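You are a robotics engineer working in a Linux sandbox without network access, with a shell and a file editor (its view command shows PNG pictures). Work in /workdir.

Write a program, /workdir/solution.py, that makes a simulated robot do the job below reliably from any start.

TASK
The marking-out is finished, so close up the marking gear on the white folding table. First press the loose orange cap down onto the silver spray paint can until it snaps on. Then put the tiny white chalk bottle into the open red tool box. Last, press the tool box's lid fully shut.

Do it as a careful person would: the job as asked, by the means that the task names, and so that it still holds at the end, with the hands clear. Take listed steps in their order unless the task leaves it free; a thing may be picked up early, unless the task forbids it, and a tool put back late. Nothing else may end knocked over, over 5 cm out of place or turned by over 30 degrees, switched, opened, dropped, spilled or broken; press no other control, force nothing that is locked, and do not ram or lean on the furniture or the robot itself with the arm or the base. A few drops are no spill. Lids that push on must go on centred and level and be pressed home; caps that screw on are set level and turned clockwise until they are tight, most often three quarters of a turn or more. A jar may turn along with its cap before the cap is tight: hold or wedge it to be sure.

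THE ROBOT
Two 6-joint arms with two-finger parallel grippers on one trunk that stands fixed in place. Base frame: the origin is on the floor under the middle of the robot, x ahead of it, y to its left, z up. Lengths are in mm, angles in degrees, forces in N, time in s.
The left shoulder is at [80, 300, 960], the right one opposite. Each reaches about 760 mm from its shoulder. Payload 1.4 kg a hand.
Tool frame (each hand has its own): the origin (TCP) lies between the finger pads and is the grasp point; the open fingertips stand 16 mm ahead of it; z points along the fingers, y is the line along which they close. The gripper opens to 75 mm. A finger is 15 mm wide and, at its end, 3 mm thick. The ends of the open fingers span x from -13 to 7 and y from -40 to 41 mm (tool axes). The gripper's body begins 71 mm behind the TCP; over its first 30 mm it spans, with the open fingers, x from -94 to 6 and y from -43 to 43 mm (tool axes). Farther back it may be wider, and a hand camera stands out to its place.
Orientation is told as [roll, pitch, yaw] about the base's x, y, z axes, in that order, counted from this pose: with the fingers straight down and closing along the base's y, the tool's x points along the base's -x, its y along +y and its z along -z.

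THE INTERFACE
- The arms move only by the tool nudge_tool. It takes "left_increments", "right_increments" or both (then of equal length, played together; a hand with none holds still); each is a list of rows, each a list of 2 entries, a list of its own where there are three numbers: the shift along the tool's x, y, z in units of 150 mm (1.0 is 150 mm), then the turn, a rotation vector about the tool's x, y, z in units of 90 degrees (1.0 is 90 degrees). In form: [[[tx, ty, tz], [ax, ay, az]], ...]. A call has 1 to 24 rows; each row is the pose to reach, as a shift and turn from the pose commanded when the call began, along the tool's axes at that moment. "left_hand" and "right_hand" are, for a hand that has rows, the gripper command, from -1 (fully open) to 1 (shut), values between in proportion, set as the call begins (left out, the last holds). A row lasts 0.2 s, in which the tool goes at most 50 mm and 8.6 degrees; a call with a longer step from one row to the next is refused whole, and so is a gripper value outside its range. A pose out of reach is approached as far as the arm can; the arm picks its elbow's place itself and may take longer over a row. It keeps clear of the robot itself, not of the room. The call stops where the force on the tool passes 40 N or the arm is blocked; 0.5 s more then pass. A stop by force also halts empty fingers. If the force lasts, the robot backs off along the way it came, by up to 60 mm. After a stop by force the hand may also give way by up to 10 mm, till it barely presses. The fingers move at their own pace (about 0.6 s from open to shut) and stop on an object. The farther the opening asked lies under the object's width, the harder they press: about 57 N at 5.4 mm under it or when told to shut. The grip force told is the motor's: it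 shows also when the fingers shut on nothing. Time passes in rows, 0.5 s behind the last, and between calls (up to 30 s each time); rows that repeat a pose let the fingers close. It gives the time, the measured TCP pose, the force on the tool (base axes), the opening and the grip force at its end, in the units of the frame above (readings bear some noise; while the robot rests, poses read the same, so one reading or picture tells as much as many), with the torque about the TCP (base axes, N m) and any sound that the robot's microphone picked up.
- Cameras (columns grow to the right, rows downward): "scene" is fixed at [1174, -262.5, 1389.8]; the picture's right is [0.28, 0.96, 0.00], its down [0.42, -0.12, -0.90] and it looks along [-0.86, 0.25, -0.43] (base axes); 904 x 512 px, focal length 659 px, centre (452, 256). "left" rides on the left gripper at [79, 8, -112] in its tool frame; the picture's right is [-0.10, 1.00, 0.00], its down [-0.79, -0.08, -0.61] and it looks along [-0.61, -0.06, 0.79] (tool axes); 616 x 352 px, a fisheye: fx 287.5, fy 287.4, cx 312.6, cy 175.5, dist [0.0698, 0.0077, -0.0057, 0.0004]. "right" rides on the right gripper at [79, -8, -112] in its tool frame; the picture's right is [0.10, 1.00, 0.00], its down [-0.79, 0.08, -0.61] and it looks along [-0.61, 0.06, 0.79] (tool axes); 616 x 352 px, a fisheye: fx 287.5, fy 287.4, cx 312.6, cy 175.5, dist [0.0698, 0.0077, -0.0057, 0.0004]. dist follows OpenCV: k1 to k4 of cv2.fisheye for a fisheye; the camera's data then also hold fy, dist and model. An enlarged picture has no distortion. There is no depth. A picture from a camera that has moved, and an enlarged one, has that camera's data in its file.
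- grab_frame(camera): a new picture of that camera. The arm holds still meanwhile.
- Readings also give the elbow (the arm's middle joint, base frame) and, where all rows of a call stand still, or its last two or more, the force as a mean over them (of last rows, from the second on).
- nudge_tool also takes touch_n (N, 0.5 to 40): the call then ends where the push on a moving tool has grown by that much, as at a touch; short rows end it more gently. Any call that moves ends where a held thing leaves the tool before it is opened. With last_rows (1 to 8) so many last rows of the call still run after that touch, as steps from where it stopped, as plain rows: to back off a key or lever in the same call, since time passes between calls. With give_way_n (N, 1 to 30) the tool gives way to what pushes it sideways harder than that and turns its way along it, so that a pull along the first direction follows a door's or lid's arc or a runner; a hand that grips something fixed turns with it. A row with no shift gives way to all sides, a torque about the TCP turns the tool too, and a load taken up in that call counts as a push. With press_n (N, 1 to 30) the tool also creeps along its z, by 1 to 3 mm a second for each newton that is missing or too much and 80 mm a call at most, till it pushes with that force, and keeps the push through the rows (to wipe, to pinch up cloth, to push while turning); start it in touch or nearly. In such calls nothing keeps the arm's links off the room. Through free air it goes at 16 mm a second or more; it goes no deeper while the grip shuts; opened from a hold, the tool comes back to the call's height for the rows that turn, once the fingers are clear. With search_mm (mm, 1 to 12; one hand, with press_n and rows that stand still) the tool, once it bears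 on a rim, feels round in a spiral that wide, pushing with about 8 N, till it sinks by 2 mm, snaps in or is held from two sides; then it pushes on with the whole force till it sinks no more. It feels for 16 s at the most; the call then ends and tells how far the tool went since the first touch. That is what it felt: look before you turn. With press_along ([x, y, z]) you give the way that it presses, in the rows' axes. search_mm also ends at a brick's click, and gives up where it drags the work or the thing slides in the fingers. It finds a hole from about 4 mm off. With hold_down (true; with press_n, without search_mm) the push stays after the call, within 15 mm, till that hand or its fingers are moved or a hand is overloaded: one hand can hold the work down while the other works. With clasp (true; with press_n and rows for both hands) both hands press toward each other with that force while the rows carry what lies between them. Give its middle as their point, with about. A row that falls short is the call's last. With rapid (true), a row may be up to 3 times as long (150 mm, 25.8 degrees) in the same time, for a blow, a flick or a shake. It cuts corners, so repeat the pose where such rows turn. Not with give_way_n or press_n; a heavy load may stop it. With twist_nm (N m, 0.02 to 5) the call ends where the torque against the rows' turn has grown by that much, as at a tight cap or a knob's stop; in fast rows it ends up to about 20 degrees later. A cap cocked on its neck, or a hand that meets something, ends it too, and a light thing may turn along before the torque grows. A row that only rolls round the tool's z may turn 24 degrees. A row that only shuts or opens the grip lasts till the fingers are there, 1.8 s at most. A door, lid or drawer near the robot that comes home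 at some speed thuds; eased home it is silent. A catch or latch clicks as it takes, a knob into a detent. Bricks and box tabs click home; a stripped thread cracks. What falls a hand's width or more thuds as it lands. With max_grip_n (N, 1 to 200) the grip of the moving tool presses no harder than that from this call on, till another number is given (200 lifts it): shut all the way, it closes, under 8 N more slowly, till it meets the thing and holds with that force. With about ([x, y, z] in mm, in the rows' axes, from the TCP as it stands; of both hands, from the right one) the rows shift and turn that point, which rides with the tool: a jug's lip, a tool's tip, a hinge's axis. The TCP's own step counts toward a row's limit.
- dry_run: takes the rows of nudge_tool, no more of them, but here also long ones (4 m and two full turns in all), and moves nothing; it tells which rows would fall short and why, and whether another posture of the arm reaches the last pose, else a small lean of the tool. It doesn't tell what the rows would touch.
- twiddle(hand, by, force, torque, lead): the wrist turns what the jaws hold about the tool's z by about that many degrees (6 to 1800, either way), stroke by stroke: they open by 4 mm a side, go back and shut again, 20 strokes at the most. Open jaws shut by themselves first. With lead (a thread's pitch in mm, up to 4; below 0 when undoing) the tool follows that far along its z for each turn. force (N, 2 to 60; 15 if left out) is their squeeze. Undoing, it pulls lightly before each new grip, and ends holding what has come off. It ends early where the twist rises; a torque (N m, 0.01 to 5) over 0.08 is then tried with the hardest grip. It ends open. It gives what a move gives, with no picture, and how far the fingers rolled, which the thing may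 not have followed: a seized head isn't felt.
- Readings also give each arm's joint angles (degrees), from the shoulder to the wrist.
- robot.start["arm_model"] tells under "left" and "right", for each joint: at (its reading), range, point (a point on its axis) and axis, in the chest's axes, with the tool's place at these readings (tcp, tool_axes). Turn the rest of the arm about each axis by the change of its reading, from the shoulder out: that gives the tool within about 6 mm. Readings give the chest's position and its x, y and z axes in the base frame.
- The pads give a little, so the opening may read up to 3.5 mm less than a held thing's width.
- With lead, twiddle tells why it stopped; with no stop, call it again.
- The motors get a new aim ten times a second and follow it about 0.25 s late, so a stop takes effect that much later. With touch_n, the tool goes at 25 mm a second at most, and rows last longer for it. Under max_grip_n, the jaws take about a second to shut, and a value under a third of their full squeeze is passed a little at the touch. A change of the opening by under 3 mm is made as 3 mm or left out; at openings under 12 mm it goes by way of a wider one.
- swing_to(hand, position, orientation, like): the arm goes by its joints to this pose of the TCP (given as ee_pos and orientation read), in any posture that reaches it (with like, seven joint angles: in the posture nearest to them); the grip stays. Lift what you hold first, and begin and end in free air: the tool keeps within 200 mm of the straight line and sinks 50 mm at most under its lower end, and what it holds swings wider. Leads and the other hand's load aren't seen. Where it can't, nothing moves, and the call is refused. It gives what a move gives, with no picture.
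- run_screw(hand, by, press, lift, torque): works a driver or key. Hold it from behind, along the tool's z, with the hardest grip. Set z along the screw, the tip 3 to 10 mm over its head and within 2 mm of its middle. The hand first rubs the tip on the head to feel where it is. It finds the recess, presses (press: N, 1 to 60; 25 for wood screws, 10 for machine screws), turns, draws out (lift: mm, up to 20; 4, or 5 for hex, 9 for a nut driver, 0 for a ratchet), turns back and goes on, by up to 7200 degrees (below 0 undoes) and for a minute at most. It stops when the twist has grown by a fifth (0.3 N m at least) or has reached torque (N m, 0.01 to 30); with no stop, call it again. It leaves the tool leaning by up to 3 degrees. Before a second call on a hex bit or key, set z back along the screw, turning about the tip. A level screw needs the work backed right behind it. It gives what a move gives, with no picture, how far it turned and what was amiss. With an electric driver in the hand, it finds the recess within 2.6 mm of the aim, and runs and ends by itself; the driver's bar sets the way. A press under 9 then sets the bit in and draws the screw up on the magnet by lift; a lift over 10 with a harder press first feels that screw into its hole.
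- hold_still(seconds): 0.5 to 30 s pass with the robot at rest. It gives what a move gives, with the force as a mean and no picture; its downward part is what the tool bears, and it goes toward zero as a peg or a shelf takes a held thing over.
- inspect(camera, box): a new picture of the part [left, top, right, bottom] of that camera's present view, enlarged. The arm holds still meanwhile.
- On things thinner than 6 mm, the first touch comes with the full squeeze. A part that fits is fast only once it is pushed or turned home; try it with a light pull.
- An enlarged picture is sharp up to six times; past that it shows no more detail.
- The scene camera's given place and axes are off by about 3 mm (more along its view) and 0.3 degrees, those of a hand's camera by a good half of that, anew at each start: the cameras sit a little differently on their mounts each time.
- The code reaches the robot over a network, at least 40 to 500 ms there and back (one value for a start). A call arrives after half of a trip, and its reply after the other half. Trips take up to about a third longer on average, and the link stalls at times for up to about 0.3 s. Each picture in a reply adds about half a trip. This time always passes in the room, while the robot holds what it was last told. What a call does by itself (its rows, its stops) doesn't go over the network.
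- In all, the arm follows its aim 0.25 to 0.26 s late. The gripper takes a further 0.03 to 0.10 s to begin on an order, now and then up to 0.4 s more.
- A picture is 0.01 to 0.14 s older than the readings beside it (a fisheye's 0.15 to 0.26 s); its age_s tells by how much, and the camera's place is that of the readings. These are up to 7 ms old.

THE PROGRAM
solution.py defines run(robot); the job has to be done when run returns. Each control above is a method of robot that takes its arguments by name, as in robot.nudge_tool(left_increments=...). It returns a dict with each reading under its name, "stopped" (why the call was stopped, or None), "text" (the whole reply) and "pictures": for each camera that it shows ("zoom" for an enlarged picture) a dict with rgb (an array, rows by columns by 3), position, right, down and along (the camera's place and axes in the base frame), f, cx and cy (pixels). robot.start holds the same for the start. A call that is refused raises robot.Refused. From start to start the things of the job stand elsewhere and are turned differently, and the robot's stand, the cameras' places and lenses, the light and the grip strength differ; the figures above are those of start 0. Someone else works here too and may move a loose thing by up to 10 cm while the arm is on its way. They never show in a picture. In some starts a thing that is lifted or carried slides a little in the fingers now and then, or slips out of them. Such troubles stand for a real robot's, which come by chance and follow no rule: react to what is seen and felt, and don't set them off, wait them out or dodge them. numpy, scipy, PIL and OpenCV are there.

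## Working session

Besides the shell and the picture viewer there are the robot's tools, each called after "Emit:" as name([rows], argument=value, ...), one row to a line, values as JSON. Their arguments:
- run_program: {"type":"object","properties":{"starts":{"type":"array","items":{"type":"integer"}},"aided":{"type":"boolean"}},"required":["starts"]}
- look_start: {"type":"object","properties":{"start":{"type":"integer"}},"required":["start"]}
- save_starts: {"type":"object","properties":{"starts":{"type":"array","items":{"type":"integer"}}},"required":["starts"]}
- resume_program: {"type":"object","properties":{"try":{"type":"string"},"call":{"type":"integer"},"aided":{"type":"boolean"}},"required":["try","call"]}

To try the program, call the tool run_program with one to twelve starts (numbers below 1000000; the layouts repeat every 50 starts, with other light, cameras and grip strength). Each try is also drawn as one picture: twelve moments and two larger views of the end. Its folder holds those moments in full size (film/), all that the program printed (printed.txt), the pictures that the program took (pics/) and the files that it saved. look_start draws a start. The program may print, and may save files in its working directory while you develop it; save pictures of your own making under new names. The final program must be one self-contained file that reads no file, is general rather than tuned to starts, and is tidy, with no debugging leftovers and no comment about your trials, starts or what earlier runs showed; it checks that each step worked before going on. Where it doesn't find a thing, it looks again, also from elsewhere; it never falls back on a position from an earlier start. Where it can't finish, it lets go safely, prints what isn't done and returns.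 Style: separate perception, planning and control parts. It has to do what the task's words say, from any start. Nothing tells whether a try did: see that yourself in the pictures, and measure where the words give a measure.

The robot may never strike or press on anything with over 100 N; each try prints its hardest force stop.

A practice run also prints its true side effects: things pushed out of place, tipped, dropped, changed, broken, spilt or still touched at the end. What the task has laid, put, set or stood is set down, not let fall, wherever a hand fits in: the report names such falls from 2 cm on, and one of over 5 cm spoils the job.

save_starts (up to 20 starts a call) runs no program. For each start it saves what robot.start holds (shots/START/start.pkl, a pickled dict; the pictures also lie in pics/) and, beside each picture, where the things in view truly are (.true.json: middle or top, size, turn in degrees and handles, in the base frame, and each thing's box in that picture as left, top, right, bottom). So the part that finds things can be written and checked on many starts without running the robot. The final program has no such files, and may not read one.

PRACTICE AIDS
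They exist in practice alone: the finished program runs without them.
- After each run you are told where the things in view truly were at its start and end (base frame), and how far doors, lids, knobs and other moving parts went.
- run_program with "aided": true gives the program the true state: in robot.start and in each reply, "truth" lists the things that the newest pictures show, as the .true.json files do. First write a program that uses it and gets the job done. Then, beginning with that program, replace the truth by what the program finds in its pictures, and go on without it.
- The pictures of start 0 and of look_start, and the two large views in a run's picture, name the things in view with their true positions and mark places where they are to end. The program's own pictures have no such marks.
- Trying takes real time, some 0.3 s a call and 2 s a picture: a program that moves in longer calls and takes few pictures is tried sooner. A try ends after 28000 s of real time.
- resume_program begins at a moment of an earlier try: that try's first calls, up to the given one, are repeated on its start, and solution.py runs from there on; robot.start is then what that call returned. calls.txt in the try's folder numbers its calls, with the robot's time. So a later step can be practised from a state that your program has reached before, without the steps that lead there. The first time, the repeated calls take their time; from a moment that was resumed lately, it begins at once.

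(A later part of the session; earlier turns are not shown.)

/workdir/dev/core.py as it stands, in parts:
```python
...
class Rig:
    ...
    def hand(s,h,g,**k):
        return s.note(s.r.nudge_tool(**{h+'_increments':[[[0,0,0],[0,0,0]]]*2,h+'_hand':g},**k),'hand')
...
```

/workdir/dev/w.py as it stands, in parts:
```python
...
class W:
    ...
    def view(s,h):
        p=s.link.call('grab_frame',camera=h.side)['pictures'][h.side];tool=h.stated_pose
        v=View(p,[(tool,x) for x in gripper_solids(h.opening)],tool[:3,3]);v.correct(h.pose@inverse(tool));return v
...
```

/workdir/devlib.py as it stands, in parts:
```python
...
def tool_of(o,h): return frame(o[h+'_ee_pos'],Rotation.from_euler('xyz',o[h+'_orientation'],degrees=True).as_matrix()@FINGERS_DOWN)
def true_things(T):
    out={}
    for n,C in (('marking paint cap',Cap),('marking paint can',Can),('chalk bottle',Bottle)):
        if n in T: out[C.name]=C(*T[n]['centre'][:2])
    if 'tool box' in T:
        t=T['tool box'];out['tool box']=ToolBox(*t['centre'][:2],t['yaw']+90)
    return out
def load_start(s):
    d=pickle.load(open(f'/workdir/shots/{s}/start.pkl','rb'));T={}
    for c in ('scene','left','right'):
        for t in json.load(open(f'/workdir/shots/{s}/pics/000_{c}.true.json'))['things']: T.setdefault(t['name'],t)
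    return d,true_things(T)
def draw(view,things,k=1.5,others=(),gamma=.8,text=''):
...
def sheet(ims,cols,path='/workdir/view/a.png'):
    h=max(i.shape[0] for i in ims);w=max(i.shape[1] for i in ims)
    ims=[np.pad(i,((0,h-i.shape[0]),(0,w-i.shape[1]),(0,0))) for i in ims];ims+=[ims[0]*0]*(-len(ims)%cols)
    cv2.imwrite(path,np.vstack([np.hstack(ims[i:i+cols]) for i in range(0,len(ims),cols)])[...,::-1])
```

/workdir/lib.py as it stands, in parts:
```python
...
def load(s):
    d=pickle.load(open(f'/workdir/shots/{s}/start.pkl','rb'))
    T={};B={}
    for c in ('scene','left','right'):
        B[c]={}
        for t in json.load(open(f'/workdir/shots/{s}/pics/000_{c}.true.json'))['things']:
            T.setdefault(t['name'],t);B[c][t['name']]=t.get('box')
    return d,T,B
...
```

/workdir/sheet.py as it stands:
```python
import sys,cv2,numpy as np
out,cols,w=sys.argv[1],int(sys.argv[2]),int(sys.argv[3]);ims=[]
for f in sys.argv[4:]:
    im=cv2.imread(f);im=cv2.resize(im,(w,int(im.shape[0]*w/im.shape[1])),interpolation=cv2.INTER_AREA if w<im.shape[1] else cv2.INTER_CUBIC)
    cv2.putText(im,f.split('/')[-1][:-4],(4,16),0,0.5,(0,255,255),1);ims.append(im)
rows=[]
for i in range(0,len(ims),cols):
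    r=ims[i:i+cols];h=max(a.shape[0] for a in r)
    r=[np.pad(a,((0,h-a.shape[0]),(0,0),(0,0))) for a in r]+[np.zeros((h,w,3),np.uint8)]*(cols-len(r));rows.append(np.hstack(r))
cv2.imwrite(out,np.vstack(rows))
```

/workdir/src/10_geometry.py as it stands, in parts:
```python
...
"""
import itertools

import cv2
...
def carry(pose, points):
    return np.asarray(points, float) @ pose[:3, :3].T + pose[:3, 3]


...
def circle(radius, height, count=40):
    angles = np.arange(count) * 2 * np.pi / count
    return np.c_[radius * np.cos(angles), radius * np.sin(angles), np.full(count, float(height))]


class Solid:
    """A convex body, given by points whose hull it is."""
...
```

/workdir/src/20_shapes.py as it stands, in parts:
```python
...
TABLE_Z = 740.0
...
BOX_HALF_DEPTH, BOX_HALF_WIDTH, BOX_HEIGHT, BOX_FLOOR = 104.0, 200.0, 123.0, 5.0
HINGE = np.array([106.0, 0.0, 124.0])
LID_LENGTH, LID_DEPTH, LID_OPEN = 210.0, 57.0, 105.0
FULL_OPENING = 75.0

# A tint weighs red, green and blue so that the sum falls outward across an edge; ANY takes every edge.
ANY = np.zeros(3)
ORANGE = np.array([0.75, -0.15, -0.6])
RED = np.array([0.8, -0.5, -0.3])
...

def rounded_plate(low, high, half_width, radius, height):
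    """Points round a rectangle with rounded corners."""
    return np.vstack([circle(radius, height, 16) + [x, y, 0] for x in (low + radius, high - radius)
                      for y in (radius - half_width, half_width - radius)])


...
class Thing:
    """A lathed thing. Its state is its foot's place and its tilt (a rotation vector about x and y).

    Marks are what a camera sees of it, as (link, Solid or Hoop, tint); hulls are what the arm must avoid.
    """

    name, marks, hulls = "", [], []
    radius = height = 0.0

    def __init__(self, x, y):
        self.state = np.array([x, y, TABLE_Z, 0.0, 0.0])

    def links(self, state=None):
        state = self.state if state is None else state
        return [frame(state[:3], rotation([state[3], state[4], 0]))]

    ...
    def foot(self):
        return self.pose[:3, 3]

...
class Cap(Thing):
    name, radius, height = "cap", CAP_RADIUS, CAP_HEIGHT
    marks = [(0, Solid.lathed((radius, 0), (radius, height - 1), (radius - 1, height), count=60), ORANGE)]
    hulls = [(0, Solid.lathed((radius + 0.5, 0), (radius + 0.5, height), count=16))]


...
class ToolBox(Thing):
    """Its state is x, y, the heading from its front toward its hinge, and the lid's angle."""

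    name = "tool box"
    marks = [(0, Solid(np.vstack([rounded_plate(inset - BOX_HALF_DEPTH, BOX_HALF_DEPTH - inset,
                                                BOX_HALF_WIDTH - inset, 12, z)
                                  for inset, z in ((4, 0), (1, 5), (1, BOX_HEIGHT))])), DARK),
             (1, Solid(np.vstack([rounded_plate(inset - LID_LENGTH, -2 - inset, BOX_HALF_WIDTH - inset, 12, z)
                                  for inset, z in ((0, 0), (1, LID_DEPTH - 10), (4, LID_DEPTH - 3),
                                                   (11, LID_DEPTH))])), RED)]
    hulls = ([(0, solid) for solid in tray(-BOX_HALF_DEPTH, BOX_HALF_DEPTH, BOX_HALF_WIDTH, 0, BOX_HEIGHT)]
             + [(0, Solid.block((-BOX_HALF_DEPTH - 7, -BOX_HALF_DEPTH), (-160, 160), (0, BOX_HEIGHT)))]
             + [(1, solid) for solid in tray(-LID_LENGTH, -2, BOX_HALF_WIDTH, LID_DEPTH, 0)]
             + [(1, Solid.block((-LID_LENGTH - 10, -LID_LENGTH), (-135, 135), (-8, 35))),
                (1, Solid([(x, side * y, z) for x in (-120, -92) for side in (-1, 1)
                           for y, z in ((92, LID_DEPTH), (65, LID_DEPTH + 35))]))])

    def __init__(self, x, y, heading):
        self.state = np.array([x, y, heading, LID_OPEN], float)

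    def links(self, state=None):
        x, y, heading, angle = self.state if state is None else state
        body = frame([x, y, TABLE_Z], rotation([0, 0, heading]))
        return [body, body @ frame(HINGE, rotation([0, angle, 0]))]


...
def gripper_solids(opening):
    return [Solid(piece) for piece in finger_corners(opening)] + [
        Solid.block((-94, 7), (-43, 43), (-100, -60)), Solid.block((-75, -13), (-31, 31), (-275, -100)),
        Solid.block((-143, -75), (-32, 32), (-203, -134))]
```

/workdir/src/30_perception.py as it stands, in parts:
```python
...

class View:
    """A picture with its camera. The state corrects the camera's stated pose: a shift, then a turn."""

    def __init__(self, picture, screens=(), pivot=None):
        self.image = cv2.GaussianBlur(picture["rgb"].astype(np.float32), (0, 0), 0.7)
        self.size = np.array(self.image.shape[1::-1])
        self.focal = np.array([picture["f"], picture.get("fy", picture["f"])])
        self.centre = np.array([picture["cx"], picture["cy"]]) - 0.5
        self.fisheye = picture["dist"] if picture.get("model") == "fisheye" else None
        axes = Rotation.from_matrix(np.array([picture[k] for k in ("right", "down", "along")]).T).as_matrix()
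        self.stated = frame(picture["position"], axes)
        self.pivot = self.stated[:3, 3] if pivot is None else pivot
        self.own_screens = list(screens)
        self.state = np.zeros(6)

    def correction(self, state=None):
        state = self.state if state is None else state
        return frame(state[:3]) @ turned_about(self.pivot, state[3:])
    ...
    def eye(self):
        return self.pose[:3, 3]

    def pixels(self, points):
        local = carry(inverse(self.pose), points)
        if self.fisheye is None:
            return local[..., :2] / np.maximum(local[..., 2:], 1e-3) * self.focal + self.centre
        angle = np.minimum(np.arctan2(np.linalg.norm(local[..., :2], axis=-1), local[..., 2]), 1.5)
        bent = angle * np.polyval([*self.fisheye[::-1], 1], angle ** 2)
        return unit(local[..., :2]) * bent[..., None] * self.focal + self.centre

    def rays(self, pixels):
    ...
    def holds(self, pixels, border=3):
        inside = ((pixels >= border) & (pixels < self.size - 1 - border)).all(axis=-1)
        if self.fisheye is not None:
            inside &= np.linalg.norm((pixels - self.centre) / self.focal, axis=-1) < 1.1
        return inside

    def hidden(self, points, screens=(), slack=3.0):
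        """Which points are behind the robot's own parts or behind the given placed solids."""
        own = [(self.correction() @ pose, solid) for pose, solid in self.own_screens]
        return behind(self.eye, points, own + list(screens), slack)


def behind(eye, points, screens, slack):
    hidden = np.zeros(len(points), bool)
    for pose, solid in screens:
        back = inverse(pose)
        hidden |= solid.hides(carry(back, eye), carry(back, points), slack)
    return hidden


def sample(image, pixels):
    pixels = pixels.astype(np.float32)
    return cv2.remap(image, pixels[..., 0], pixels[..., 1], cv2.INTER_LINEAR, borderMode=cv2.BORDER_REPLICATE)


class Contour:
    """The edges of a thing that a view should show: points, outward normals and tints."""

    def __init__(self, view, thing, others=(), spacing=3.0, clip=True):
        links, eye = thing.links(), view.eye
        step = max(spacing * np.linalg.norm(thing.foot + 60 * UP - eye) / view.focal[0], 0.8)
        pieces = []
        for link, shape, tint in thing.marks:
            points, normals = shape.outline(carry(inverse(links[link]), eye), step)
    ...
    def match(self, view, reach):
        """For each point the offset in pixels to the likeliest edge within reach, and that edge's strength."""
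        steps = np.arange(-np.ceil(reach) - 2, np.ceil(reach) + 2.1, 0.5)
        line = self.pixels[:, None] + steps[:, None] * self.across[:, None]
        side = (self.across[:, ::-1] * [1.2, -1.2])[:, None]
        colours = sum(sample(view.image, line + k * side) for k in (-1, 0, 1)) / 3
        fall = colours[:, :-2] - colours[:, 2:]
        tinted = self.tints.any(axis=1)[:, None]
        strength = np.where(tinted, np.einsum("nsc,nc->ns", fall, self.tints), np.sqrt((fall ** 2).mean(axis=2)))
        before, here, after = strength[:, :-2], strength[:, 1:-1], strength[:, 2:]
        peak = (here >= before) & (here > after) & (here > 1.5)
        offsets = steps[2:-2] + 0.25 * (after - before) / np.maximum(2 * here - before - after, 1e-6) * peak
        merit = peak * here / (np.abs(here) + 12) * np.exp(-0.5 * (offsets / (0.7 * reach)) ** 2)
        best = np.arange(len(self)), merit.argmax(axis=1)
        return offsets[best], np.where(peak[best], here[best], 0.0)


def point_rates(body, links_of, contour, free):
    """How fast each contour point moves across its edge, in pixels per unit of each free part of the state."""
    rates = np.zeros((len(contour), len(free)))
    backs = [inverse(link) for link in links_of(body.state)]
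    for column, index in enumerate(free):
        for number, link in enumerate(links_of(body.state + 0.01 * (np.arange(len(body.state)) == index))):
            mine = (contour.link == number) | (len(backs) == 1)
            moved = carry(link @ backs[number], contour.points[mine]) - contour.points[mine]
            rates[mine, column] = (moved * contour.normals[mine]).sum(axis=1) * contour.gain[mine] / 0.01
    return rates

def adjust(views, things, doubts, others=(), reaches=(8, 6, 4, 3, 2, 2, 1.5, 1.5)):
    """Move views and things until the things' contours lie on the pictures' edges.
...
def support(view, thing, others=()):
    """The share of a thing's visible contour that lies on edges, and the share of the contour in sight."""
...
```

Emit:
run_program(starts=[2], aided=true)

```text
start 2: the program ran to its end; ended at 63 s after 49 calls; force stops 0; side effects: none; picture: runs/015_start2/film.png
truly, at the start (base frame, mm): marking paint can middle [345.0, 56.0, 842.0], turned -84.0 degrees; chalk bottle middle [392.0, -140.0, 777.0], turned -44.0 degrees; tool box middle [568.0, -98.0, 801.0], turned 91.0 degrees; tool box lid middle [393.0, -101.0, 957.0], turned to 105.0 degrees (shut 0.0, open 105.0); delivery note middle [420.0, 290.0, 740.0], its own corners [[346.0, 131.0, 740.0], [552.0, 175.0, 740.0], [494.0, 449.0, 740.0], [288.0, 405.0, 740.0]], 100% lying open; travel mug lid middle [600.0, 415.0, 938.0], turned 0.0 degrees; travel mug middle [600.0, 415.0, 833.0], turned 0.0 degrees; marking paint cap middle [260.0, 50.0, 768.0], turned 0.0 degrees; screw box middle [530.0, -510.0, 775.0], turned -4.0 degrees; screw box middle [412.0, -510.0, 775.0], turned -4.0 degrees; site radio volume dial middle [814.0, -267.0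, 838.0], turned to 0.0 degrees (shut 0.0, open 120.0); white screw carton middle [472.0, -565.0, 875.0], turned -4.0 degrees; site radio middle [850.0, -197.0, 782.0], turned 0.0 degrees; folding plan table middle [578.0, 617.0, 370.0], turned 0.0 degrees; mobile phone middle [830.0, -20.0, 744.0], turned 75.0 degrees; site radio tuning dial middle [886.0, -267.0, 838.0], turned to 0.0 degrees (shut 0.0, open 180.0)
truly, at the end (base frame, mm): marking paint can middle [345.0, 56.0, 842.0], turned -84.0 degrees; chalk bottle middle [392.0, -140.0, 777.0], turned -44.0 degrees; tool box middle [581.0, -97.0, 801.0], turned 93.0 degrees; tool box lid middle [582.0, -97.0, 907.0], turned to -0.0 degrees (shut 0.0, open 105.0); marking paint cap middle [260.0, 50.0, 768.0], turned 0.0 degrees; delivery note middle [420.0, 290.0, 740.0], its own corners [[346.0, 131.0, 740.0], [552.0, 175.0, 740.0], [494.0, 449.0, 740.0], [288.0, 405.0, 740.0]], 100% lying open; site radio volume dial middle [814.0, -267.0, 838.0], turned to 0.0 degrees (shut 0.0, open 120.0); site radio middle [850.0, -197.0, 782.0], turned 0.0 degrees; travel mug lid middle [600.0, 415.0, 938.0], turned 0.0 degrees; site radio tuning dial middle [886.0, -267.0, 838.0], turned to 0.0 degrees (shut 0.0, open 180.0); mobile phone middle [830.0, -20.0, 744.0], turned 75.0 degrees; screw box middle [530.0, -510.0, 775.0], turned -4.0 degrees; travel mug middle [600.0, 415.0, 833.0], turned 0.0 degrees; screw box middle [412.0, -510.0, 775.0], turned -4.0 degrees
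truly, parts that move: tool box lid turns from 0 (shut) to 105 (open) degrees: 105 at the start, -0 to 105 on the way, -0 at the end; site radio volume dial turns from 0 (shut) to 120 (open) degrees: 0 at the start, 0 to 0 on the way, 0 at the end; site radio tuning dial turns from 0 (shut) to 180 (open) degrees: 0 at the start, 0 to 0 on the way, 0 at the end; orange carton back flap turns from 0 (shut) to 200 (open) degrees: 118 at the start, 118 to 118 on the way, 118 at the end
  err [-3.   1.6 -1.8] [-1.6  2.4  1.6] sd [0.8 0.9 0.9 0.2 0.1 0.1] [0.9, 0.64, 0.44, 0.67]
  err [-0.5  0.3  0.8] [ 1.2 -0.2 -2.2] sd [1.3 0.8 0.7 0.1 0.2 0.1] [0.93, 0.7, 0.84, 0.4]
  err [ 0.7  0.5 -2. ] [ 1.   0.9 -3. ] sd [0.6 0.8 0.4 0.1 0.1 0.2] [0.0, 0.49, 0.51, 0.81]
at [ 347.8 -141.9  947.7] lid 105.0 [462.0, -100.0] 0.02 [1.3, 1.1, 0.4] 44.9 
shut [ 353.8 -140.3  957.2] lid 105.0 [462.0, -100.0] 0.02 [1.6, 1.6, 0.7] 17.1 
90 [ 361.8 -144.3  961.6] lid 104.8 [467.0, -101.0] 0.03 [-8.2, -3.0, -4.4] 15.9 
75 [ 389.9 -147.2  980.6] lid 93.4 [475.0, -103.0] 0.06 [-7.9, -2.8, -3.2] 15.7 
60 [ 431.4 -139.8 1007.1] lid 71.9 [475.0, -103.0] 0.06 [0.3, 0.6, 1.5] 0.0 
45 [ 471.4 -140.3 1004.2] lid -0.0 [475.0, -103.0] 0.06 [-7.3, -2.4, -2.4] 0.0 click
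30 [ 506.3 -139.4  996.5] lid -0.0 [475.0, -103.0] 0.06 [-4.0, -1.5, -1.5] 0.0 click
15 [ 538.  -138.8  980.7] lid -0.0 [475.0, -103.0] 0.06 [-6.1, -3.1, -2.1] 0.0 click
4 [ 557.2 -139.   963.4] lid -0.0 [475.0, -103.0] 0.06 [-6.1, -2.1, -1.7] 0.0 click
open [ 557.7 -138.6  963.2] lid -0.0 [475.0, -103.0] 0.06 [-5.0, -0.8, -0.5] 44.7 click
end [ 528.4 -144.7 1006.2] lid -0.0 [475.0, -103.0] 0.06 [5.1, 1.5, 0.7] 44.7 click
```

```bash
cd /workdir/runs/015_start2/pics; ls *right.png | tr '\n' ' '; python ../../../sheet.py ../../../view/a.png 3 520 $(ls *right.png | sed -n 3,8p) $(ls *left.png | sed -n '3p;4p;6p')
```

```text
000_right.png 010_right.png 016_right.png 022_right.png 025_right.png 029_right.png 033_right.png 036_right.png 040_right.png 043_right.png 047_right.png 050_right.png 053_right.png 057_right.png 
```

View /workdir/view/a.png

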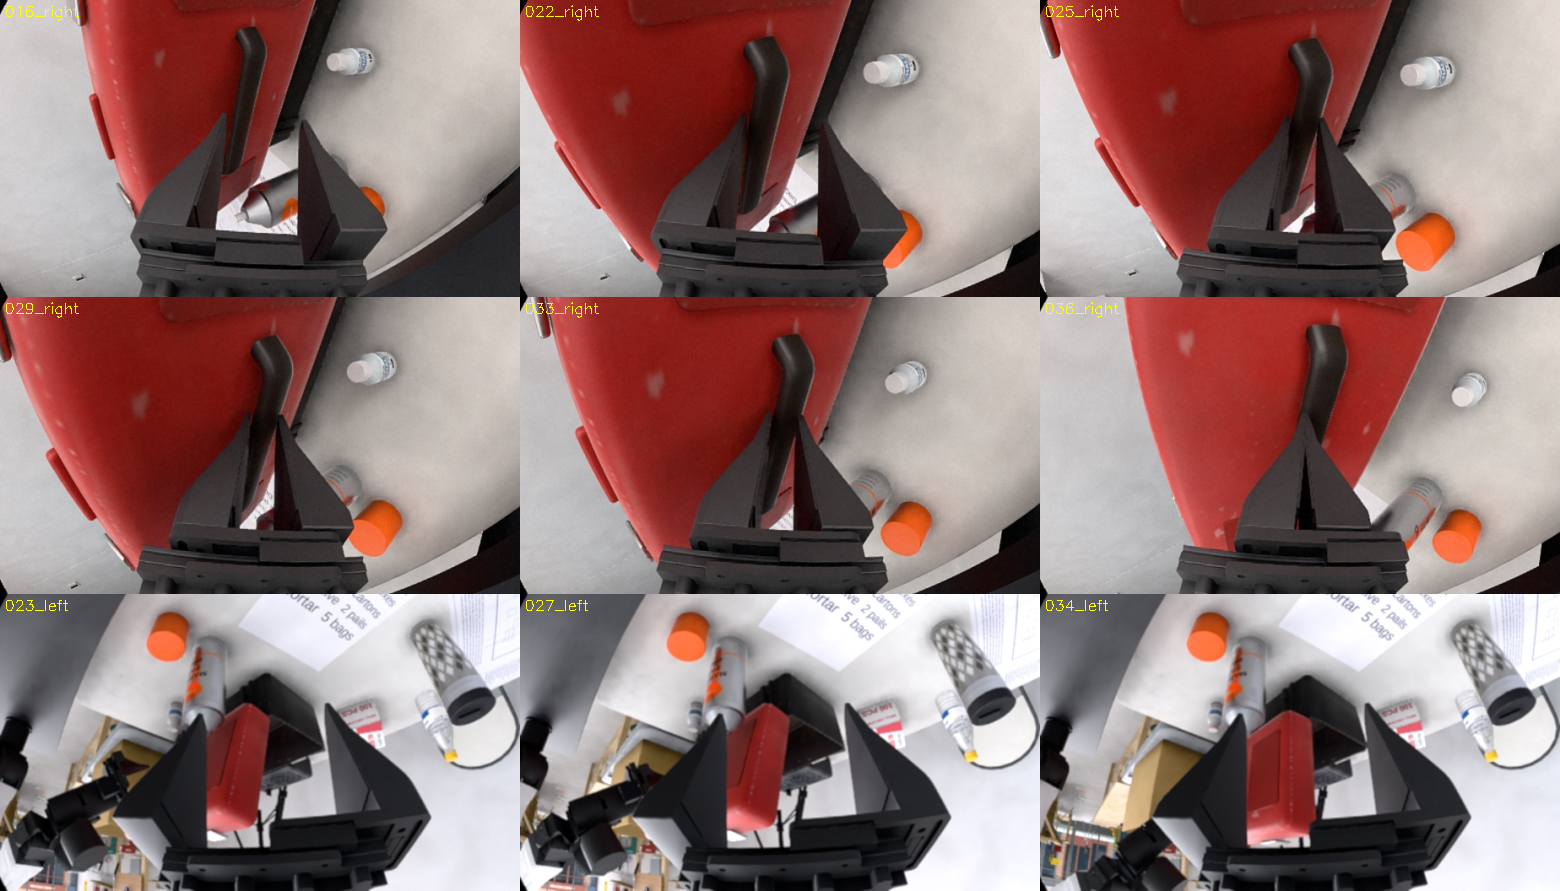

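```bash
cd /workdir && cat >> devlib.py <<'E'
def load_log(run):
    return pickle.load(open(f'/workdir/runs/{run}/log.pkl','rb'))
def hand_views(run,side):
    st,L=load_log(run);rd=st;out=[];TR={}
    for i,(n,a,r) in enumerate(L):
        if 'left_ee_pos' in r: rd=r
        for t in r.get('truth',[]) or []: TR[t['name']]=t
        if n=='grab_frame' and a['camera']==side:
            tool=tool_of(rd,side);out.append((i,View(r['pictures'][side],[(tool,x) for x in gripper_solids(rd[side+'_grip_width'])],tool[:3,3]),dict(TR),rd))
    return out
E
cat > dev/x4.py <<'E'
import sys;sys.path.insert(0,'/workdir')
from devlib import *
V=hand_views('015_start2','right');ims=[]
V2=hand_views('011_start3','right')
for i,v,TR,rd in [V[0],V[1],V[2],V[-1],V2[-1]]:
    T=true_things(TR);box=T['tool box'];box.state[3]=TR['tool box lid']['now'];th=list(T.values())
    adjust([v],th,{v:[5,5,5,3,3,3]},reaches=(25,20,15,12,8,6,4,3,2,2,1.5,1.5))
    k=2;im=draw(v,th,k);lid=box.links()[1]
    for z,c in((57,(255,255,255)),(72,(0,255,255)),(87,(255,255,0))):
        for x in(-116,-96):
            p=(v.pixels(carry(lid,[(x,y,z) for y in np.linspace(-80,80,17)]))+.5)*k-.5
            for u in p: cv2.circle(im,tuple(np.round(u).astype(int).tolist()),2,c,-1)
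    c=np.clip(v.pixels(carry(lid,[[-106,0,72]]))[0]*k,[260,260],v.size*k-260).astype(int)
    ims.append(im[c[1]-260:c[1]+260,c[0]-260:c[0]+260])
sheet(ims,3)
E
python dev/x4.py
```

```text
(no output)
```

View /workdir/view/a.png

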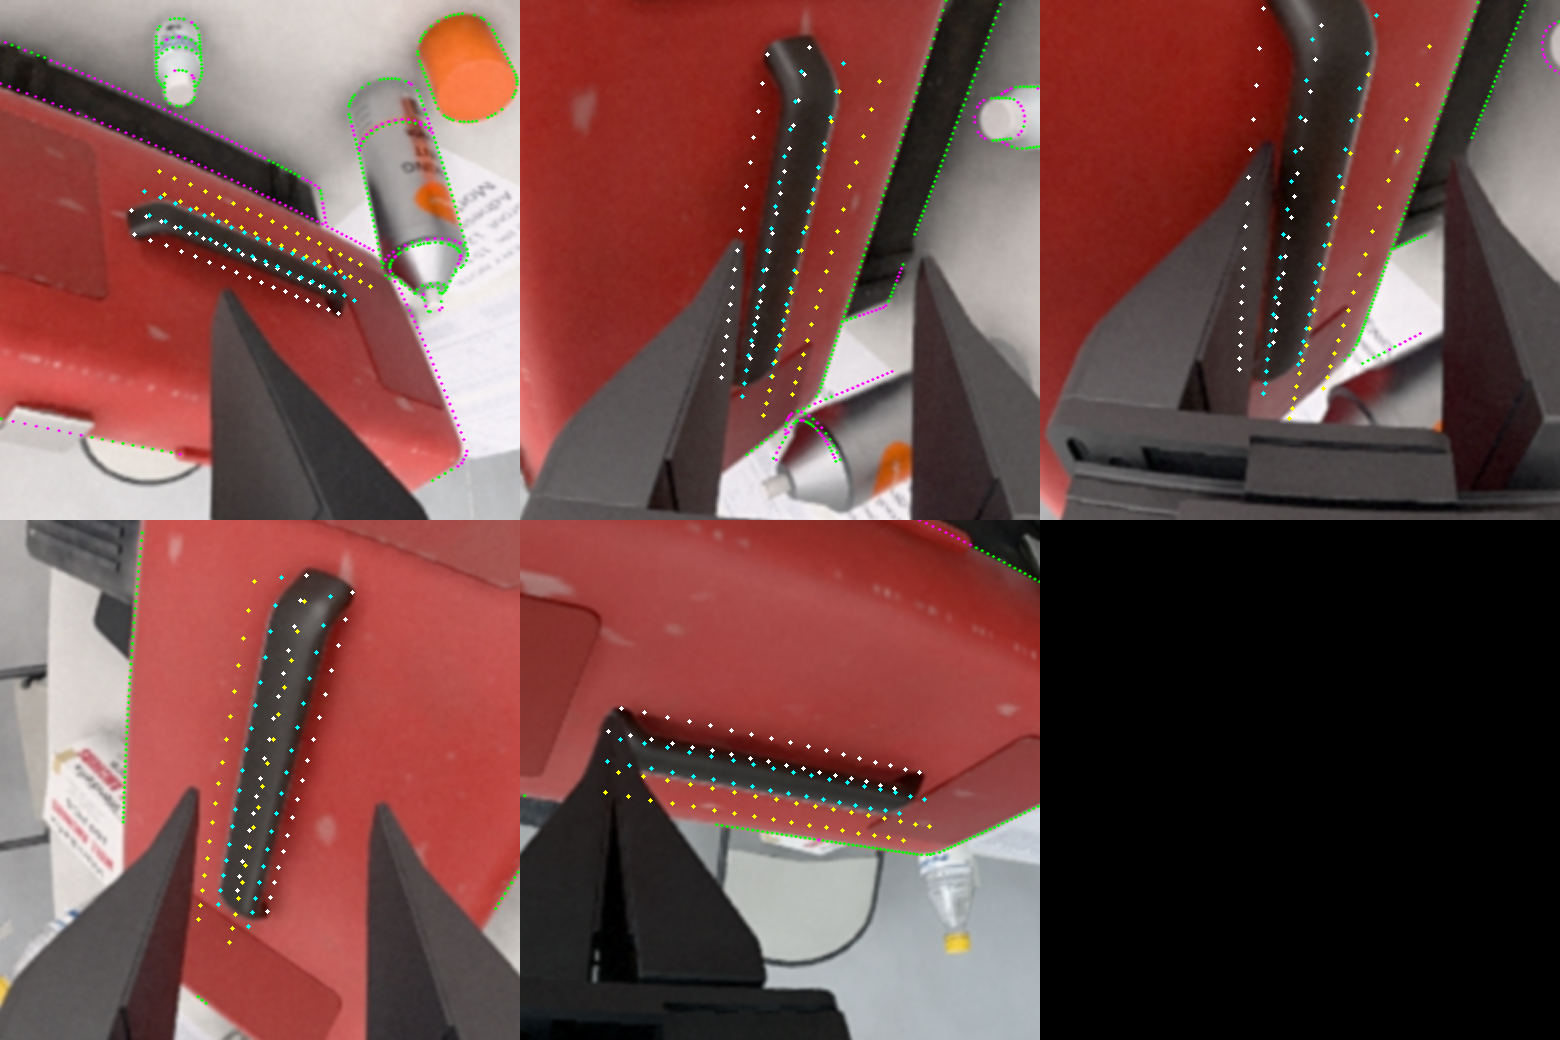

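```bash
cd /workdir && python - <<'E'
s=open('src/20_shapes.py').read()
s=s.replace("""                (1, Solid([(x, side * y, z) for x in (-120, -92) for side in (-1, 1)
                           for y, z in ((92, LID_DEPTH), (65, LID_DEPTH + 35))]))])""","""                (1, Solid([(HANDLE[0] + x, side * y, z) for x in (-11, 11) for side in (-1, 1)
                           for y, z in ((85, LID_DEPTH), (65, HANDLE[2] + 6))]))])""")
s=s.replace("LID_LENGTH, LID_DEPTH, LID_OPEN = 210.0, 57.0, 105.0\n","LID_LENGTH, LID_DEPTH, LID_OPEN = 210.0, 57.0, 105.0\nHANDLE = np.array([-106.0, 0.0, 71.0])\n")
open('src/20_shapes.py','w').write(s)
s=open('src/30_perception.py').read()
s=s.replace("""        self.state = np.zeros(6)

    def correction""","""        self.state = np.zeros(6)
        self.fields = {}

    def correction""")
s=s.replace('''        return behind(self.eye, points, own + list(screens), slack)
''','''        return behind(self.eye, points, own + list(screens), slack)

    @functools.cached_property
    def clear(self):
        """The mask of pixels that show the room and not the robot's own hand."""
        coarse = np.stack(np.meshgrid(*(np.arange(1.5, side, 4) for side in self.size)), axis=-1)
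        pixels = coarse.reshape(-1, 2)
        clear = self.holds(pixels) & ~self.hidden(self.eye + 500 * self.rays(pixels))
        return cv2.resize(clear.reshape(coarse.shape[:2]).astype(np.float32), tuple(self.size.tolist()))

    def field(self, tint, blur):
        """Where a tint falls off, as vectors; for ANY, how edges run, as vectors of twice their angle."""
        key = (*tint, blur)
        if key not in self.fields:
            right, down = (cv2.Sobel(self.image, cv2.CV_32F, *order) / 4 for order in ((1, 0), (0, 1)))
            if np.any(tint):
                field = -np.dstack([right @ tint, down @ tint])
                field /= np.linalg.norm(field, axis=2, keepdims=True) + 10
            else:
                field = np.dstack([(right ** 2 - down ** 2).mean(axis=2), 2 * (right * down).mean(axis=2)])
                field /= (right ** 2 + down ** 2).mean(axis=2, keepdims=True) + 25
            self.fields[key] = cv2.GaussianBlur((field * self.clear[..., None]).astype(np.float32), (0, 0), blur)
        return self.fields[key]
''')
s=s.replace('''def sample(image, pixels):
    pixels = pixels.astype(np.float32)
    return cv2.remap(image, pixels[..., 0], pixels[..., 1], cv2.INTER_LINEAR, borderMode=cv2.BORDER_REPLICATE)
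''','''def sample(image, pixels, border=cv2.BORDER_REPLICATE):
    return cv2.remap(image, np.ascontiguousarray(pixels, np.float32), None, cv2.INTER_LINEAR, borderMode=border)
''')
s=s.replace('''        return offsets[best], np.where(peak[best], here[best], 0.0)
''','''        return offsets[best], np.where(peak[best], here[best], 0.0)

    def likeness(self, view, pixels, blur):
        """How well the picture's edges agree with this contour at each of many sets of pixels."""
        total = np.zeros(len(pixels))
        for tint in np.unique(self.tints, axis=0):
            mine = (self.tints == tint).all(axis=1)
            right, down = self.across[mine].T
            wanted = np.c_[right, down] if tint.any() else np.c_[right ** 2 - down ** 2, 2 * right * down]
            seen = sample(view.field(tint, blur), pixels[:, mine], cv2.BORDER_CONSTANT)
            total += seen.reshape(len(pixels), -1) @ wanted.ravel()
        return total / max(len(self), 1)
''')
s+='''def square_grid(low, high, step):
    counts = np.ceil((np.asarray(high) - low) / step).astype(int)
    spans = [a + (np.arange(n) + 0.5) * (b - a) / n for a, b, n in zip(low, high, counts)]
    return np.array(list(itertools.product(*spans))), (np.asarray(high) - low) / counts


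def sweep(view, thing, low, high, blur):
    """Slide a thing over a part of the table. Returns rows of (likeness, state), the best of each cell."""
    thing, rows = copy.deepcopy(thing), []
    distance = max(view.eye[2] - TABLE_Z, np.linalg.norm(np.clip(view.eye[:2], low, high) - view.eye[:2]))
    centres, cell = square_grid(low, high, 0.22 * distance)
    for thing.state[:2] in centres:
        pixel = np.linalg.norm(thing.foot - view.eye) / view.focal[0]
        contour = Contour(view, thing, spacing=max(3.0, thing.height / pixel / 25), clip=False)
        if len(contour) < 6 or not view.holds(contour.pixels).any():
            continue
        shifts = square_grid(-cell / 2, cell / 2, 1.5 * blur * pixel)[0]
        moved = contour.points + np.pad(shifts, ((0, 0), (0, 1)))[:, None]
        likeness = contour.likeness(view, view.pixels(moved), blur)
        rows.append(np.r_[likeness.max(), thing.state[:2] + shifts[likeness.argmax()], thing.state[2:]])
    return rows


'''
open('src/30_perception.py','w').write(s)
s=open('src/10_geometry.py').read()
s=s.replace("import itertools\n","import copy\nimport functools\nimport itertools\n")
open('src/10_geometry.py','w').write(s)
s=open('src/20_shapes.py').read()
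s=s.replace('''    name = "tool box"\n''','''    name, height = "tool box", BOX_HEIGHT + LID_LENGTH\n''')
open('src/20_shapes.py','w').write(s)
E
cat > dev/t_box.py <<'E'
import sys;sys.path.insert(0,'/workdir')
from devlib import *
import time
for s in range(30):
    d,T=load_start(s);v=View(d['pictures']['scene']);t0=time.time()
    rows=np.array([r for h in range(0,360,10) for r in sweep(v,ToolBox(0,0,h),(380,-300),(800,260),3.0)])
    rows=rows[np.argsort(-rows[:,0])];t1=time.time()-t0
    out=[]
    for r in rows[:8]:
        b=ToolBox(*r[1:4]);adjust([v],[b],{b:[20,20,8,0]});e=b.state[:3]-T['tool box'].state[:3];e[2]=(e[2]+180)%360-180
        out.append((support(v,b)[0],r[0],e))
    ok=[np.abs(o[2]).max()<20 for o in out];best=max(out,key=lambda o:o[0])
    print(s,round(t1,1),best[2],' '.join(f"{'*' if k else ''}{o[1]:.2f}/{o[0]:.2f}" for o,k in zip(out,ok)))
E
python dev/t_box.py
```

```text
0 7.3 [ 5.2 -3.8  1.1] *0.17/0.50 *0.13/0.44 0.10/0.30 0.10/0.23 0.09/0.15 0.09/0.28 0.09/0.15 0.09/0.17
1 4.4 [ 6.4 -0.   0.4] *0.27/0.65 0.18/0.38 0.16/0.33 *0.16/0.27 0.15/0.21 0.12/0.23 0.12/0.17 *0.12/0.38
2 2.9 [3.7 3.4 0. ] *0.33/0.63 0.21/0.43 *0.16/0.63 0.16/0.30 0.15/0.18 0.13/0.42 0.13/0.19 *0.12/0.27
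3 6.0 [ 9.2 14.8  0. ] *0.14/0.22 0.13/0.18 0.13/0.16 0.12/0.10 *0.12/0.22 0.12/0.14 0.12/0.17 0.12/0.17
4 2.0 [-47.2  52.4   4.3] 0.24/0.35 0.22/0.30 0.21/0.39 0.19/0.24 0.18/0.24 0.17/0.25 0.16/0.25 0.16/0.38
5 5.9 [ 5.4 -6.6  0.6] *0.20/0.42 *0.16/0.40 0.15/0.26 0.11/0.27 0.11/0.27 0.10/0.22 0.10/0.19 0.10/0.17
6 2.0 [ 7.6 -4.5  0.2] *0.24/0.52 *0.21/0.52 *0.21/0.53 *0.21/0.52 *0.20/0.52 *0.19/0.53 0.18/0.29 0.15/0.22
7 6.2 [-4.2  2.5 -0.9] *0.30/0.49 *0.21/0.49 0.16/0.25 0.16/0.28 0.14/0.19 0.12/0.18 0.12/0.18 0.12/0.20
8 6.0 [-5.  -3.5 -0.4] *0.29/0.52 0.20/0.39 0.14/0.31 0.14/0.20 0.12/0.25 *0.12/0.24 0.12/0.30 *0.12/0.44
9 2.6 [ 2.7 -3.4  0.6] 0.15/0.21 *0.15/0.41 0.14/0.23 0.13/0.25 *0.13/0.38 0.13/0.22 0.13/0.22 0.13/0.21
10 7.5 [-12.7  -0.4  -0.5] *0.29/0.57 *0.25/0.53 0.16/0.27 0.13/0.22 0.13/0.23 0.12/0.32 0.12/0.23 0.12/0.15
11 7.1 [-2.   2.  -0.1] *0.25/0.62 *0.20/0.62 0.16/0.39 0.13/0.28 0.11/0.32 0.10/0.17 0.10/0.23 0.10/0.17
12 9.7 [ 4.1 -2.4  0.8] *0.18/0.53 0.12/0.35 0.11/0.25 0.09/0.15 0.09/0.19 0.09/0.22 0.08/0.20 0.08/0.15
13 5.9 [ 0.2 -3.   0.4] *0.22/0.42 0.20/0.39 0.13/0.19 0.11/0.25 0.11/0.21 0.11/0.22 0.11/0.21 0.11/0.31
14 3.0 [ 0.5  2.5 -0.1] *0.40/0.65 *0.21/0.65 *0.20/0.38 *0.19/0.65 0.18/0.24 0.17/0.37 0.16/0.29 0.15/0.24
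15 4.1 [0.4 4.2 0.8] *0.17/0.35 *0.16/0.35 *0.12/0.22 *0.12/0.35 0.12/0.22 *0.12/0.35 0.12/0.25 0.12/0.20
16 6.7 [-2.1 -7.3  1.7] *0.17/0.54 0.09/0.21 0.09/0.24 0.09/0.17 0.09/0.44 0.08/0.16 0.08/0.16 0.07/0.18
17 3.3 [ 2.2  4.1 -0.7] *0.26/0.64 *0.22/0.65 *0.22/0.65 *0.18/0.38 *0.18/0.64 *0.16/0.64 0.14/0.30 *0.13/0.32
18 4.9 [-4.2 -2.4 -0.8] *0.21/0.49 *0.17/0.47 0.14/0.24 0.13/0.30 0.12/0.18 0.12/0.25 0.12/0.29 0.12/0.30
19 5.0 [-4.4  1.  -0. ] *0.30/0.62 0.19/0.38 0.15/0.34 0.15/0.35 0.14/0.19 *0.14/0.20 0.14/0.26 0.13/0.19
20 4.0 [4.3 0.3 0.4] *0.28/0.38 0.19/0.33 0.18/0.33 0.16/0.19 *0.15/0.25 0.15/0.20 0.13/0.16 0.13/0.19
21 3.0 [ 9.8 -5.5  0.8] *0.27/0.52 *0.25/0.32 *0.18/0.51 *0.17/0.30 0.16/0.29 0.15/0.22 *0.15/0.41 0.15/0.31
22 2.1 [ 3.7 14.1 -0.7] *0.23/0.49 0.16/0.25 0.16/0.25 0.15/0.29 0.13/0.23 0.13/0.24 0.13/0.29 0.12/0.24
23 4.9 [-16.3  -0.9  -2.2] *0.18/0.36 0.16/0.24 0.14/0.19 0.14/0.26 0.13/0.16 0.13/0.11 0.13/0.23 0.13/0.17
24 5.1 [-2.9  2.7 -1. ] *0.22/0.42 *0.17/0.36 0.16/0.21 0.15/0.25 0.14/0.22 0.14/0.23 0.13/0.25 0.13/0.22
25 6.2 [-1.4 -3.5  0.7] *0.25/0.40 0.14/0.30 0.13/0.22 0.12/0.21 0.11/0.18 0.11/0.14 *0.11/0.25 0.11/0.18
26 6.4 [2.5 1.6 0.3] *0.23/0.41 *0.17/0.42 *0.12/0.40 0.12/0.19 0.11/0.20 0.11/0.24 0.11/0.24 *0.10/0.16
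27 2.0 [  5.2 -25.2  -0.6] 0.25/0.60 0.22/0.60 0.22/0.60 0.22/0.60 0.17/0.60 0.16/0.31 0.16/0.60 0.14/0.24
28 6.4 [-1.7 -3.8 -0.1] *0.31/0.52 0.17/0.29 0.15/0.30 *0.14/0.51 0.13/0.20 0.13/0.30 0.13/0.20 0.12/0.18
29 6.7 [-5.9 -2.4 -0.1] *0.24/0.52 *0.23/0.52 0.13/0.26 0.13/0.33 *0.12/0.52 *0.12/0.18 0.12/0.29 *0.12/0.43
```

```bash
cd /workdir && python - <<'E'
s=open('src/20_shapes.py').read()
s=s.replace('''def rounded_plate(''','''def looks_orange(red, green, blue):
    return (red > 1.5 * green) & (red > 2.3 * blue + 10) & (green - blue > 0.08 * red)


def looks_red(red, green, blue):
    return (red > 1.7 * np.maximum(green, blue) + 8) & (green - blue < 0.1 * red)


def looks_dark_or_red(red, green, blue):
    return (red + green + blue < 220) | looks_red(red, green, blue)


def lattice(*spans):
    return np.array(list(itertools.product(*(np.linspace(*span) for span in spans))))


def rounded_plate(''')
s=s.replace('''    Marks are what a camera sees of it, as (link, Solid or Hoop, tint); hulls are what the arm must avoid.
    """

    name, marks, hulls = "", [], []''','''    Marks are the edges that a camera sees of it, as (link, Solid or Hoop, tint), and patches its colours,
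    as (link, inner points, colour test). Hulls are what the arm must avoid.
    """

    name, marks, patches, hulls = "", [], [], []''')
s=s.replace('''(radius - 1, height), count=60), ORANGE)]
''','''(radius - 1, height), count=60), ORANGE)]
    patches = [(0, np.vstack([circle(radius - 8, z, 6) for z in (8, height - 8)]), looks_orange)]
''')
s=s.replace('''(11, LID_DEPTH))])), RED)]
''','''(11, LID_DEPTH))])), RED)]
    patches = [(0, lattice((-85, 85, 2), (-180, 180, 5), (20, 100, 2)), looks_dark_or_red),
               (1, lattice((-190, -25, 4), (-180, 180, 7), (10, 45, 2)), looks_red)]
''')
open('src/20_shapes.py','w').write(s)
s=open('src/30_perception.py').read()
s=s.replace('''        return self.fields[key]
''','''        return self.fields[key]

    def shade(self, test):
        """The mask of pixels that pass a colour test."""
        if test not in self.fields:
            self.fields[test] = test(*self.image.transpose(2, 0, 1)) * self.clear
        return self.fields[test]
''')
s=s.replace('''def square_grid(''','''def colouring(view, thing, shifts=np.zeros((1, 3))):
    """The share of a thing's patches that have their colour, for each shift of the thing."""
    links = thing.links()
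    seen = [sample(view.shade(test), view.pixels(carry(links[link], points) + shifts[:, None]), cv2.BORDER_CONSTANT)
            for link, points, test in thing.patches]
    return np.hstack(seen).mean(axis=1) if seen else np.zeros(len(shifts))


def evidence(view, thing, others=()):
    """How strongly a view shows the thing where it is thought to be; about 0 where nothing like it is."""
    contour = Contour(view, thing, others)
    if len(contour) < 6:
        return 0.0
    edges = contour.likeness(view, contour.pixels[None], 0.8)[0] * len(contour) / contour.whole
    return float(edges + COLOUR_WEIGHT * colouring(view, thing)[0])


def square_grid(''')
s=s.replace('''        shifts = square_grid(-cell / 2, cell / 2, 1.5 * blur * pixel)[0]
        moved = contour.points + np.pad(shifts, ((0, 0), (0, 1)))[:, None]
        likeness = contour.likeness(view, view.pixels(moved), blur)
        rows.append(np.r_[likeness.max(), thing.state[:2] + shifts[likeness.argmax()], thing.state[2:]])
''','''        shifts = np.pad(square_grid(-cell / 2, cell / 2, 1.5 * blur * pixel)[0], ((0, 0), (0, 1)))
        merit = contour.likeness(view, view.pixels(contour.points + shifts[:, None]), blur)
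        merit += COLOUR_WEIGHT * colouring(view, thing, shifts)
        rows.append(np.r_[merit.max(), thing.state[:2] + shifts[merit.argmax(), :2], thing.state[2:]])
''').replace("rows of (likeness, state)","rows of (merit, state)")
s=s.replace('''class View:''','''COLOUR_WEIGHT = 0.4


class View:''',1)
open('src/30_perception.py','w').write(s)
s=open('dev/t_box.py').read()
s=s.replace("support(v,b)[0]","evidence(v,b)").replace("range(0,360,10)","range(0,360,12)").replace(".max()<20",".max()<27").replace("rows[:8]","rows[:6]")
open('dev/t_box.py','w').write(s)
E
python dev/t_box.py
```

```text
Traceback (most recent call last):
  File "/workdir/dev/t_box.py", line 2, in <module>
    from devlib import *
  File "/workdir/devlib.py", line 3, in <module>
    exec(compile(_src,'src','exec'),globals())
    ~~~~^^^^^^^^^^^^^^^^^^^^^^^^^^^^^^^^^^^^^^
  File "src", line 248, in <module>
  File "src", line 251, in Cap
NameError: name 'radius' is not defined
```

```bash
cd /workdir && sed -i 's/np.vstack(\[circle(radius - 8, z, 6) for z in (8, height - 8)\])/np.vstack([circle(radius - 8, 8, 6), circle(radius - 8, height - 8, 6)])/' src/20_shapes.py && python dev/t_box.py
```

```text
0 7.9 [ 5.2 -3.8  1.1] *0.49/0.57 *0.43/0.51 *0.41/0.47 0.41/0.52 0.40/0.44 0.38/0.41
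1 4.7 [ 6.5 -0.1  0.4] *0.62/0.83 0.52/0.65 0.47/0.52 0.46/0.48 0.45/0.64 0.45/0.46
2 3.0 [3.7 3.4 0. ] *0.63/0.88 0.51/0.65 *0.39/0.44 0.38/0.63 0.37/0.63 *0.34/0.44
3 6.4 [ 20.   18.9 -22.1] *0.41/0.44 0.41/0.42 0.41/0.43 0.41/0.42 0.40/0.42 0.39/0.40
4 1.6 [-40.3  52.    2.9] 0.49/0.45 0.48/0.50 0.48/0.56 0.45/0.38 0.45/0.52 0.45/0.46
5 5.3 [ 5.4 -6.   0.7] *0.56/0.59 *0.52/0.59 0.44/0.52 0.43/0.41 0.42/0.47 0.42/0.44
6 2.2 [ 6.7 -4.5 -0.5] *0.53/0.68 *0.50/0.68 *0.50/0.60 *0.48/0.67 0.48/0.52 0.45/0.52
7 6.4 [-4.2  2.6 -0.9] *0.66/0.76 *0.57/0.76 0.50/0.58 0.49/0.54 0.45/0.47 *0.44/0.47
8 5.8 [ 1.5 -2.   0.6] *0.64/0.72 *0.53/0.67 0.45/0.46 *0.43/0.73 *0.43/0.45 *0.41/0.45
9 2.4 [-1.  -2.1  2.1] *0.38/0.48 0.37/0.43 *0.37/0.39 *0.36/0.44 0.34/0.34 0.33/0.32
10 7.2 [-9.5  6.7 -1. ] *0.66/0.77 *0.60/0.79 0.43/0.50 0.42/0.45 0.42/0.52 0.41/0.44
11 7.8 [-2.   2.  -0.1] *0.59/0.76 *0.55/0.76 0.45/0.42 0.45/0.53 0.38/0.39 0.36/0.40
12 9.1 [ 4.1 -2.4  0.8] *0.48/0.59 0.41/0.46 0.40/0.43 0.39/0.43 *0.37/0.39 0.37/0.44
13 5.9 [ 8.6 34.1  0.3] *0.59/0.59 0.55/0.62 0.43/0.45 *0.43/0.44 *0.41/0.43 0.41/0.46
14 2.6 [ 0.5  2.5 -0.1] *0.79/1.00 *0.58/1.00 *0.56/0.71 *0.49/0.60 *0.49/0.70 *0.46/1.00
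15 3.3 [ 0.8 13.6 -0.1] 0.33/0.39 0.33/0.35 0.33/0.32 0.33/0.36 *0.33/0.42 0.32/0.33
16 6.5 [-2.1 -7.3  1.7] *0.50/0.59 *0.43/0.49 0.38/0.40 0.38/0.41 *0.37/0.39 0.36/0.38
17 4.1 [ 2.2  4.1 -0.7] *0.65/0.95 *0.59/0.95 *0.54/0.70 *0.52/0.95 *0.50/0.95 *0.49/0.87
18 5.9 [-4.2 -2.4 -0.8] *0.56/0.78 *0.48/0.55 0.46/0.54 0.45/0.57 *0.42/0.42 0.41/0.47
19 5.4 [-4.4  1.  -0. ] *0.69/0.83 0.55/0.65 0.49/0.59 0.48/0.50 0.47/0.49 0.47/0.49
20 3.6 [4.3 0.3 0.4] *0.59/0.69 0.48/0.56 *0.42/0.53 0.41/0.44 0.39/0.46 0.39/0.41
21 2.2 [ 9.9 -5.5  0.9] *0.57/0.71 *0.54/0.71 0.49/0.51 *0.49/0.71 0.48/0.52 0.48/0.52
22 1.4 [ 3.7 14.1 -0.7] *0.53/0.70 0.50/0.53 0.48/0.53 0.46/0.49 0.44/0.45 0.43/0.46
23 3.4 [-16.3  -0.9  -2.2] *0.47/0.53 0.42/0.47 0.41/0.44 0.41/0.43 0.40/0.47 0.39/0.42
24 3.7 [-2.9  2.7 -1. ] *0.57/0.72 0.50/0.53 0.49/0.53 0.49/0.57 *0.49/0.67 0.46/0.53
25 4.1 [-1.4 -3.5  0.7] *0.55/0.68 0.42/0.51 0.41/0.47 *0.35/0.41 0.33/0.36 *0.32/0.36
26 3.8 [ 2.3 -7.3  0.8] *0.54/0.66 *0.46/0.64 *0.39/0.66 0.39/0.40 *0.37/0.64 0.36/0.40
27 1.2 [  5.2 -25.2  -0.6] *0.56/0.72 *0.53/0.72 *0.47/0.71 0.45/0.51 0.45/0.52 0.45/0.51
28 3.6 [ 0.5  1.  -0.6] *0.66/0.76 *0.51/0.62 *0.49/0.79 0.45/0.52 0.43/0.45 *0.42/0.44
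29 3.9 [-5.9 -2.4 -0.1] *0.59/0.79 *0.59/0.79 *0.46/0.79 *0.46/0.79 *0.44/0.45 *0.43/0.49
```

```bash
cd /workdir && cat > dev/x5.py <<'E'
import sys;sys.path.insert(0,'/workdir')
from devlib import *
ims=[]
for s in (3,4,13,15,9,27):
    d,T=load_start(s);v=View(d['pictures']['scene']);b=T['tool box'];k=2
    im=draw(v,[b],k,text='');m=cv2.resize(v.shade(looks_red),None,fx=k,fy=k)>.5;e=cv2.morphologyEx(m.astype(np.uint8),cv2.MORPH_GRADIENT,np.ones((2,2)))>0;im[e]=(0,255,255)
    c=np.clip(v.pixels(b.foot[None]+[0,0,150])[0]*k,[270,240],v.size*k-[270,240]).astype(int)
    ims.append(im[c[1]-240:c[1]+240,c[0]-270:c[0]+270]);print(s,v.eye,evidence(v,b),colouring(v,b))
sheet(ims,3)
E
python dev/x5.py
```

```text
3 [  57.3 -771.1 1204.6] 0.2776692683103909 [0.5]
4 [-362.4 1356.4 1384.9] 0.262548903110667 [0.5]
13 [1055.7  472.9 1373.4] 0.6185624485166841 [0.9]
15 [  -98.3 -1076.2  1254.6] 0.3808452519350689 [0.4]
9 [ -43.5 1452.9 1517.8] 0.4318643324986621 [0.5]
27 [-154.4 1430.4 1592.8] 0.5128759050634718 [0.7]
```

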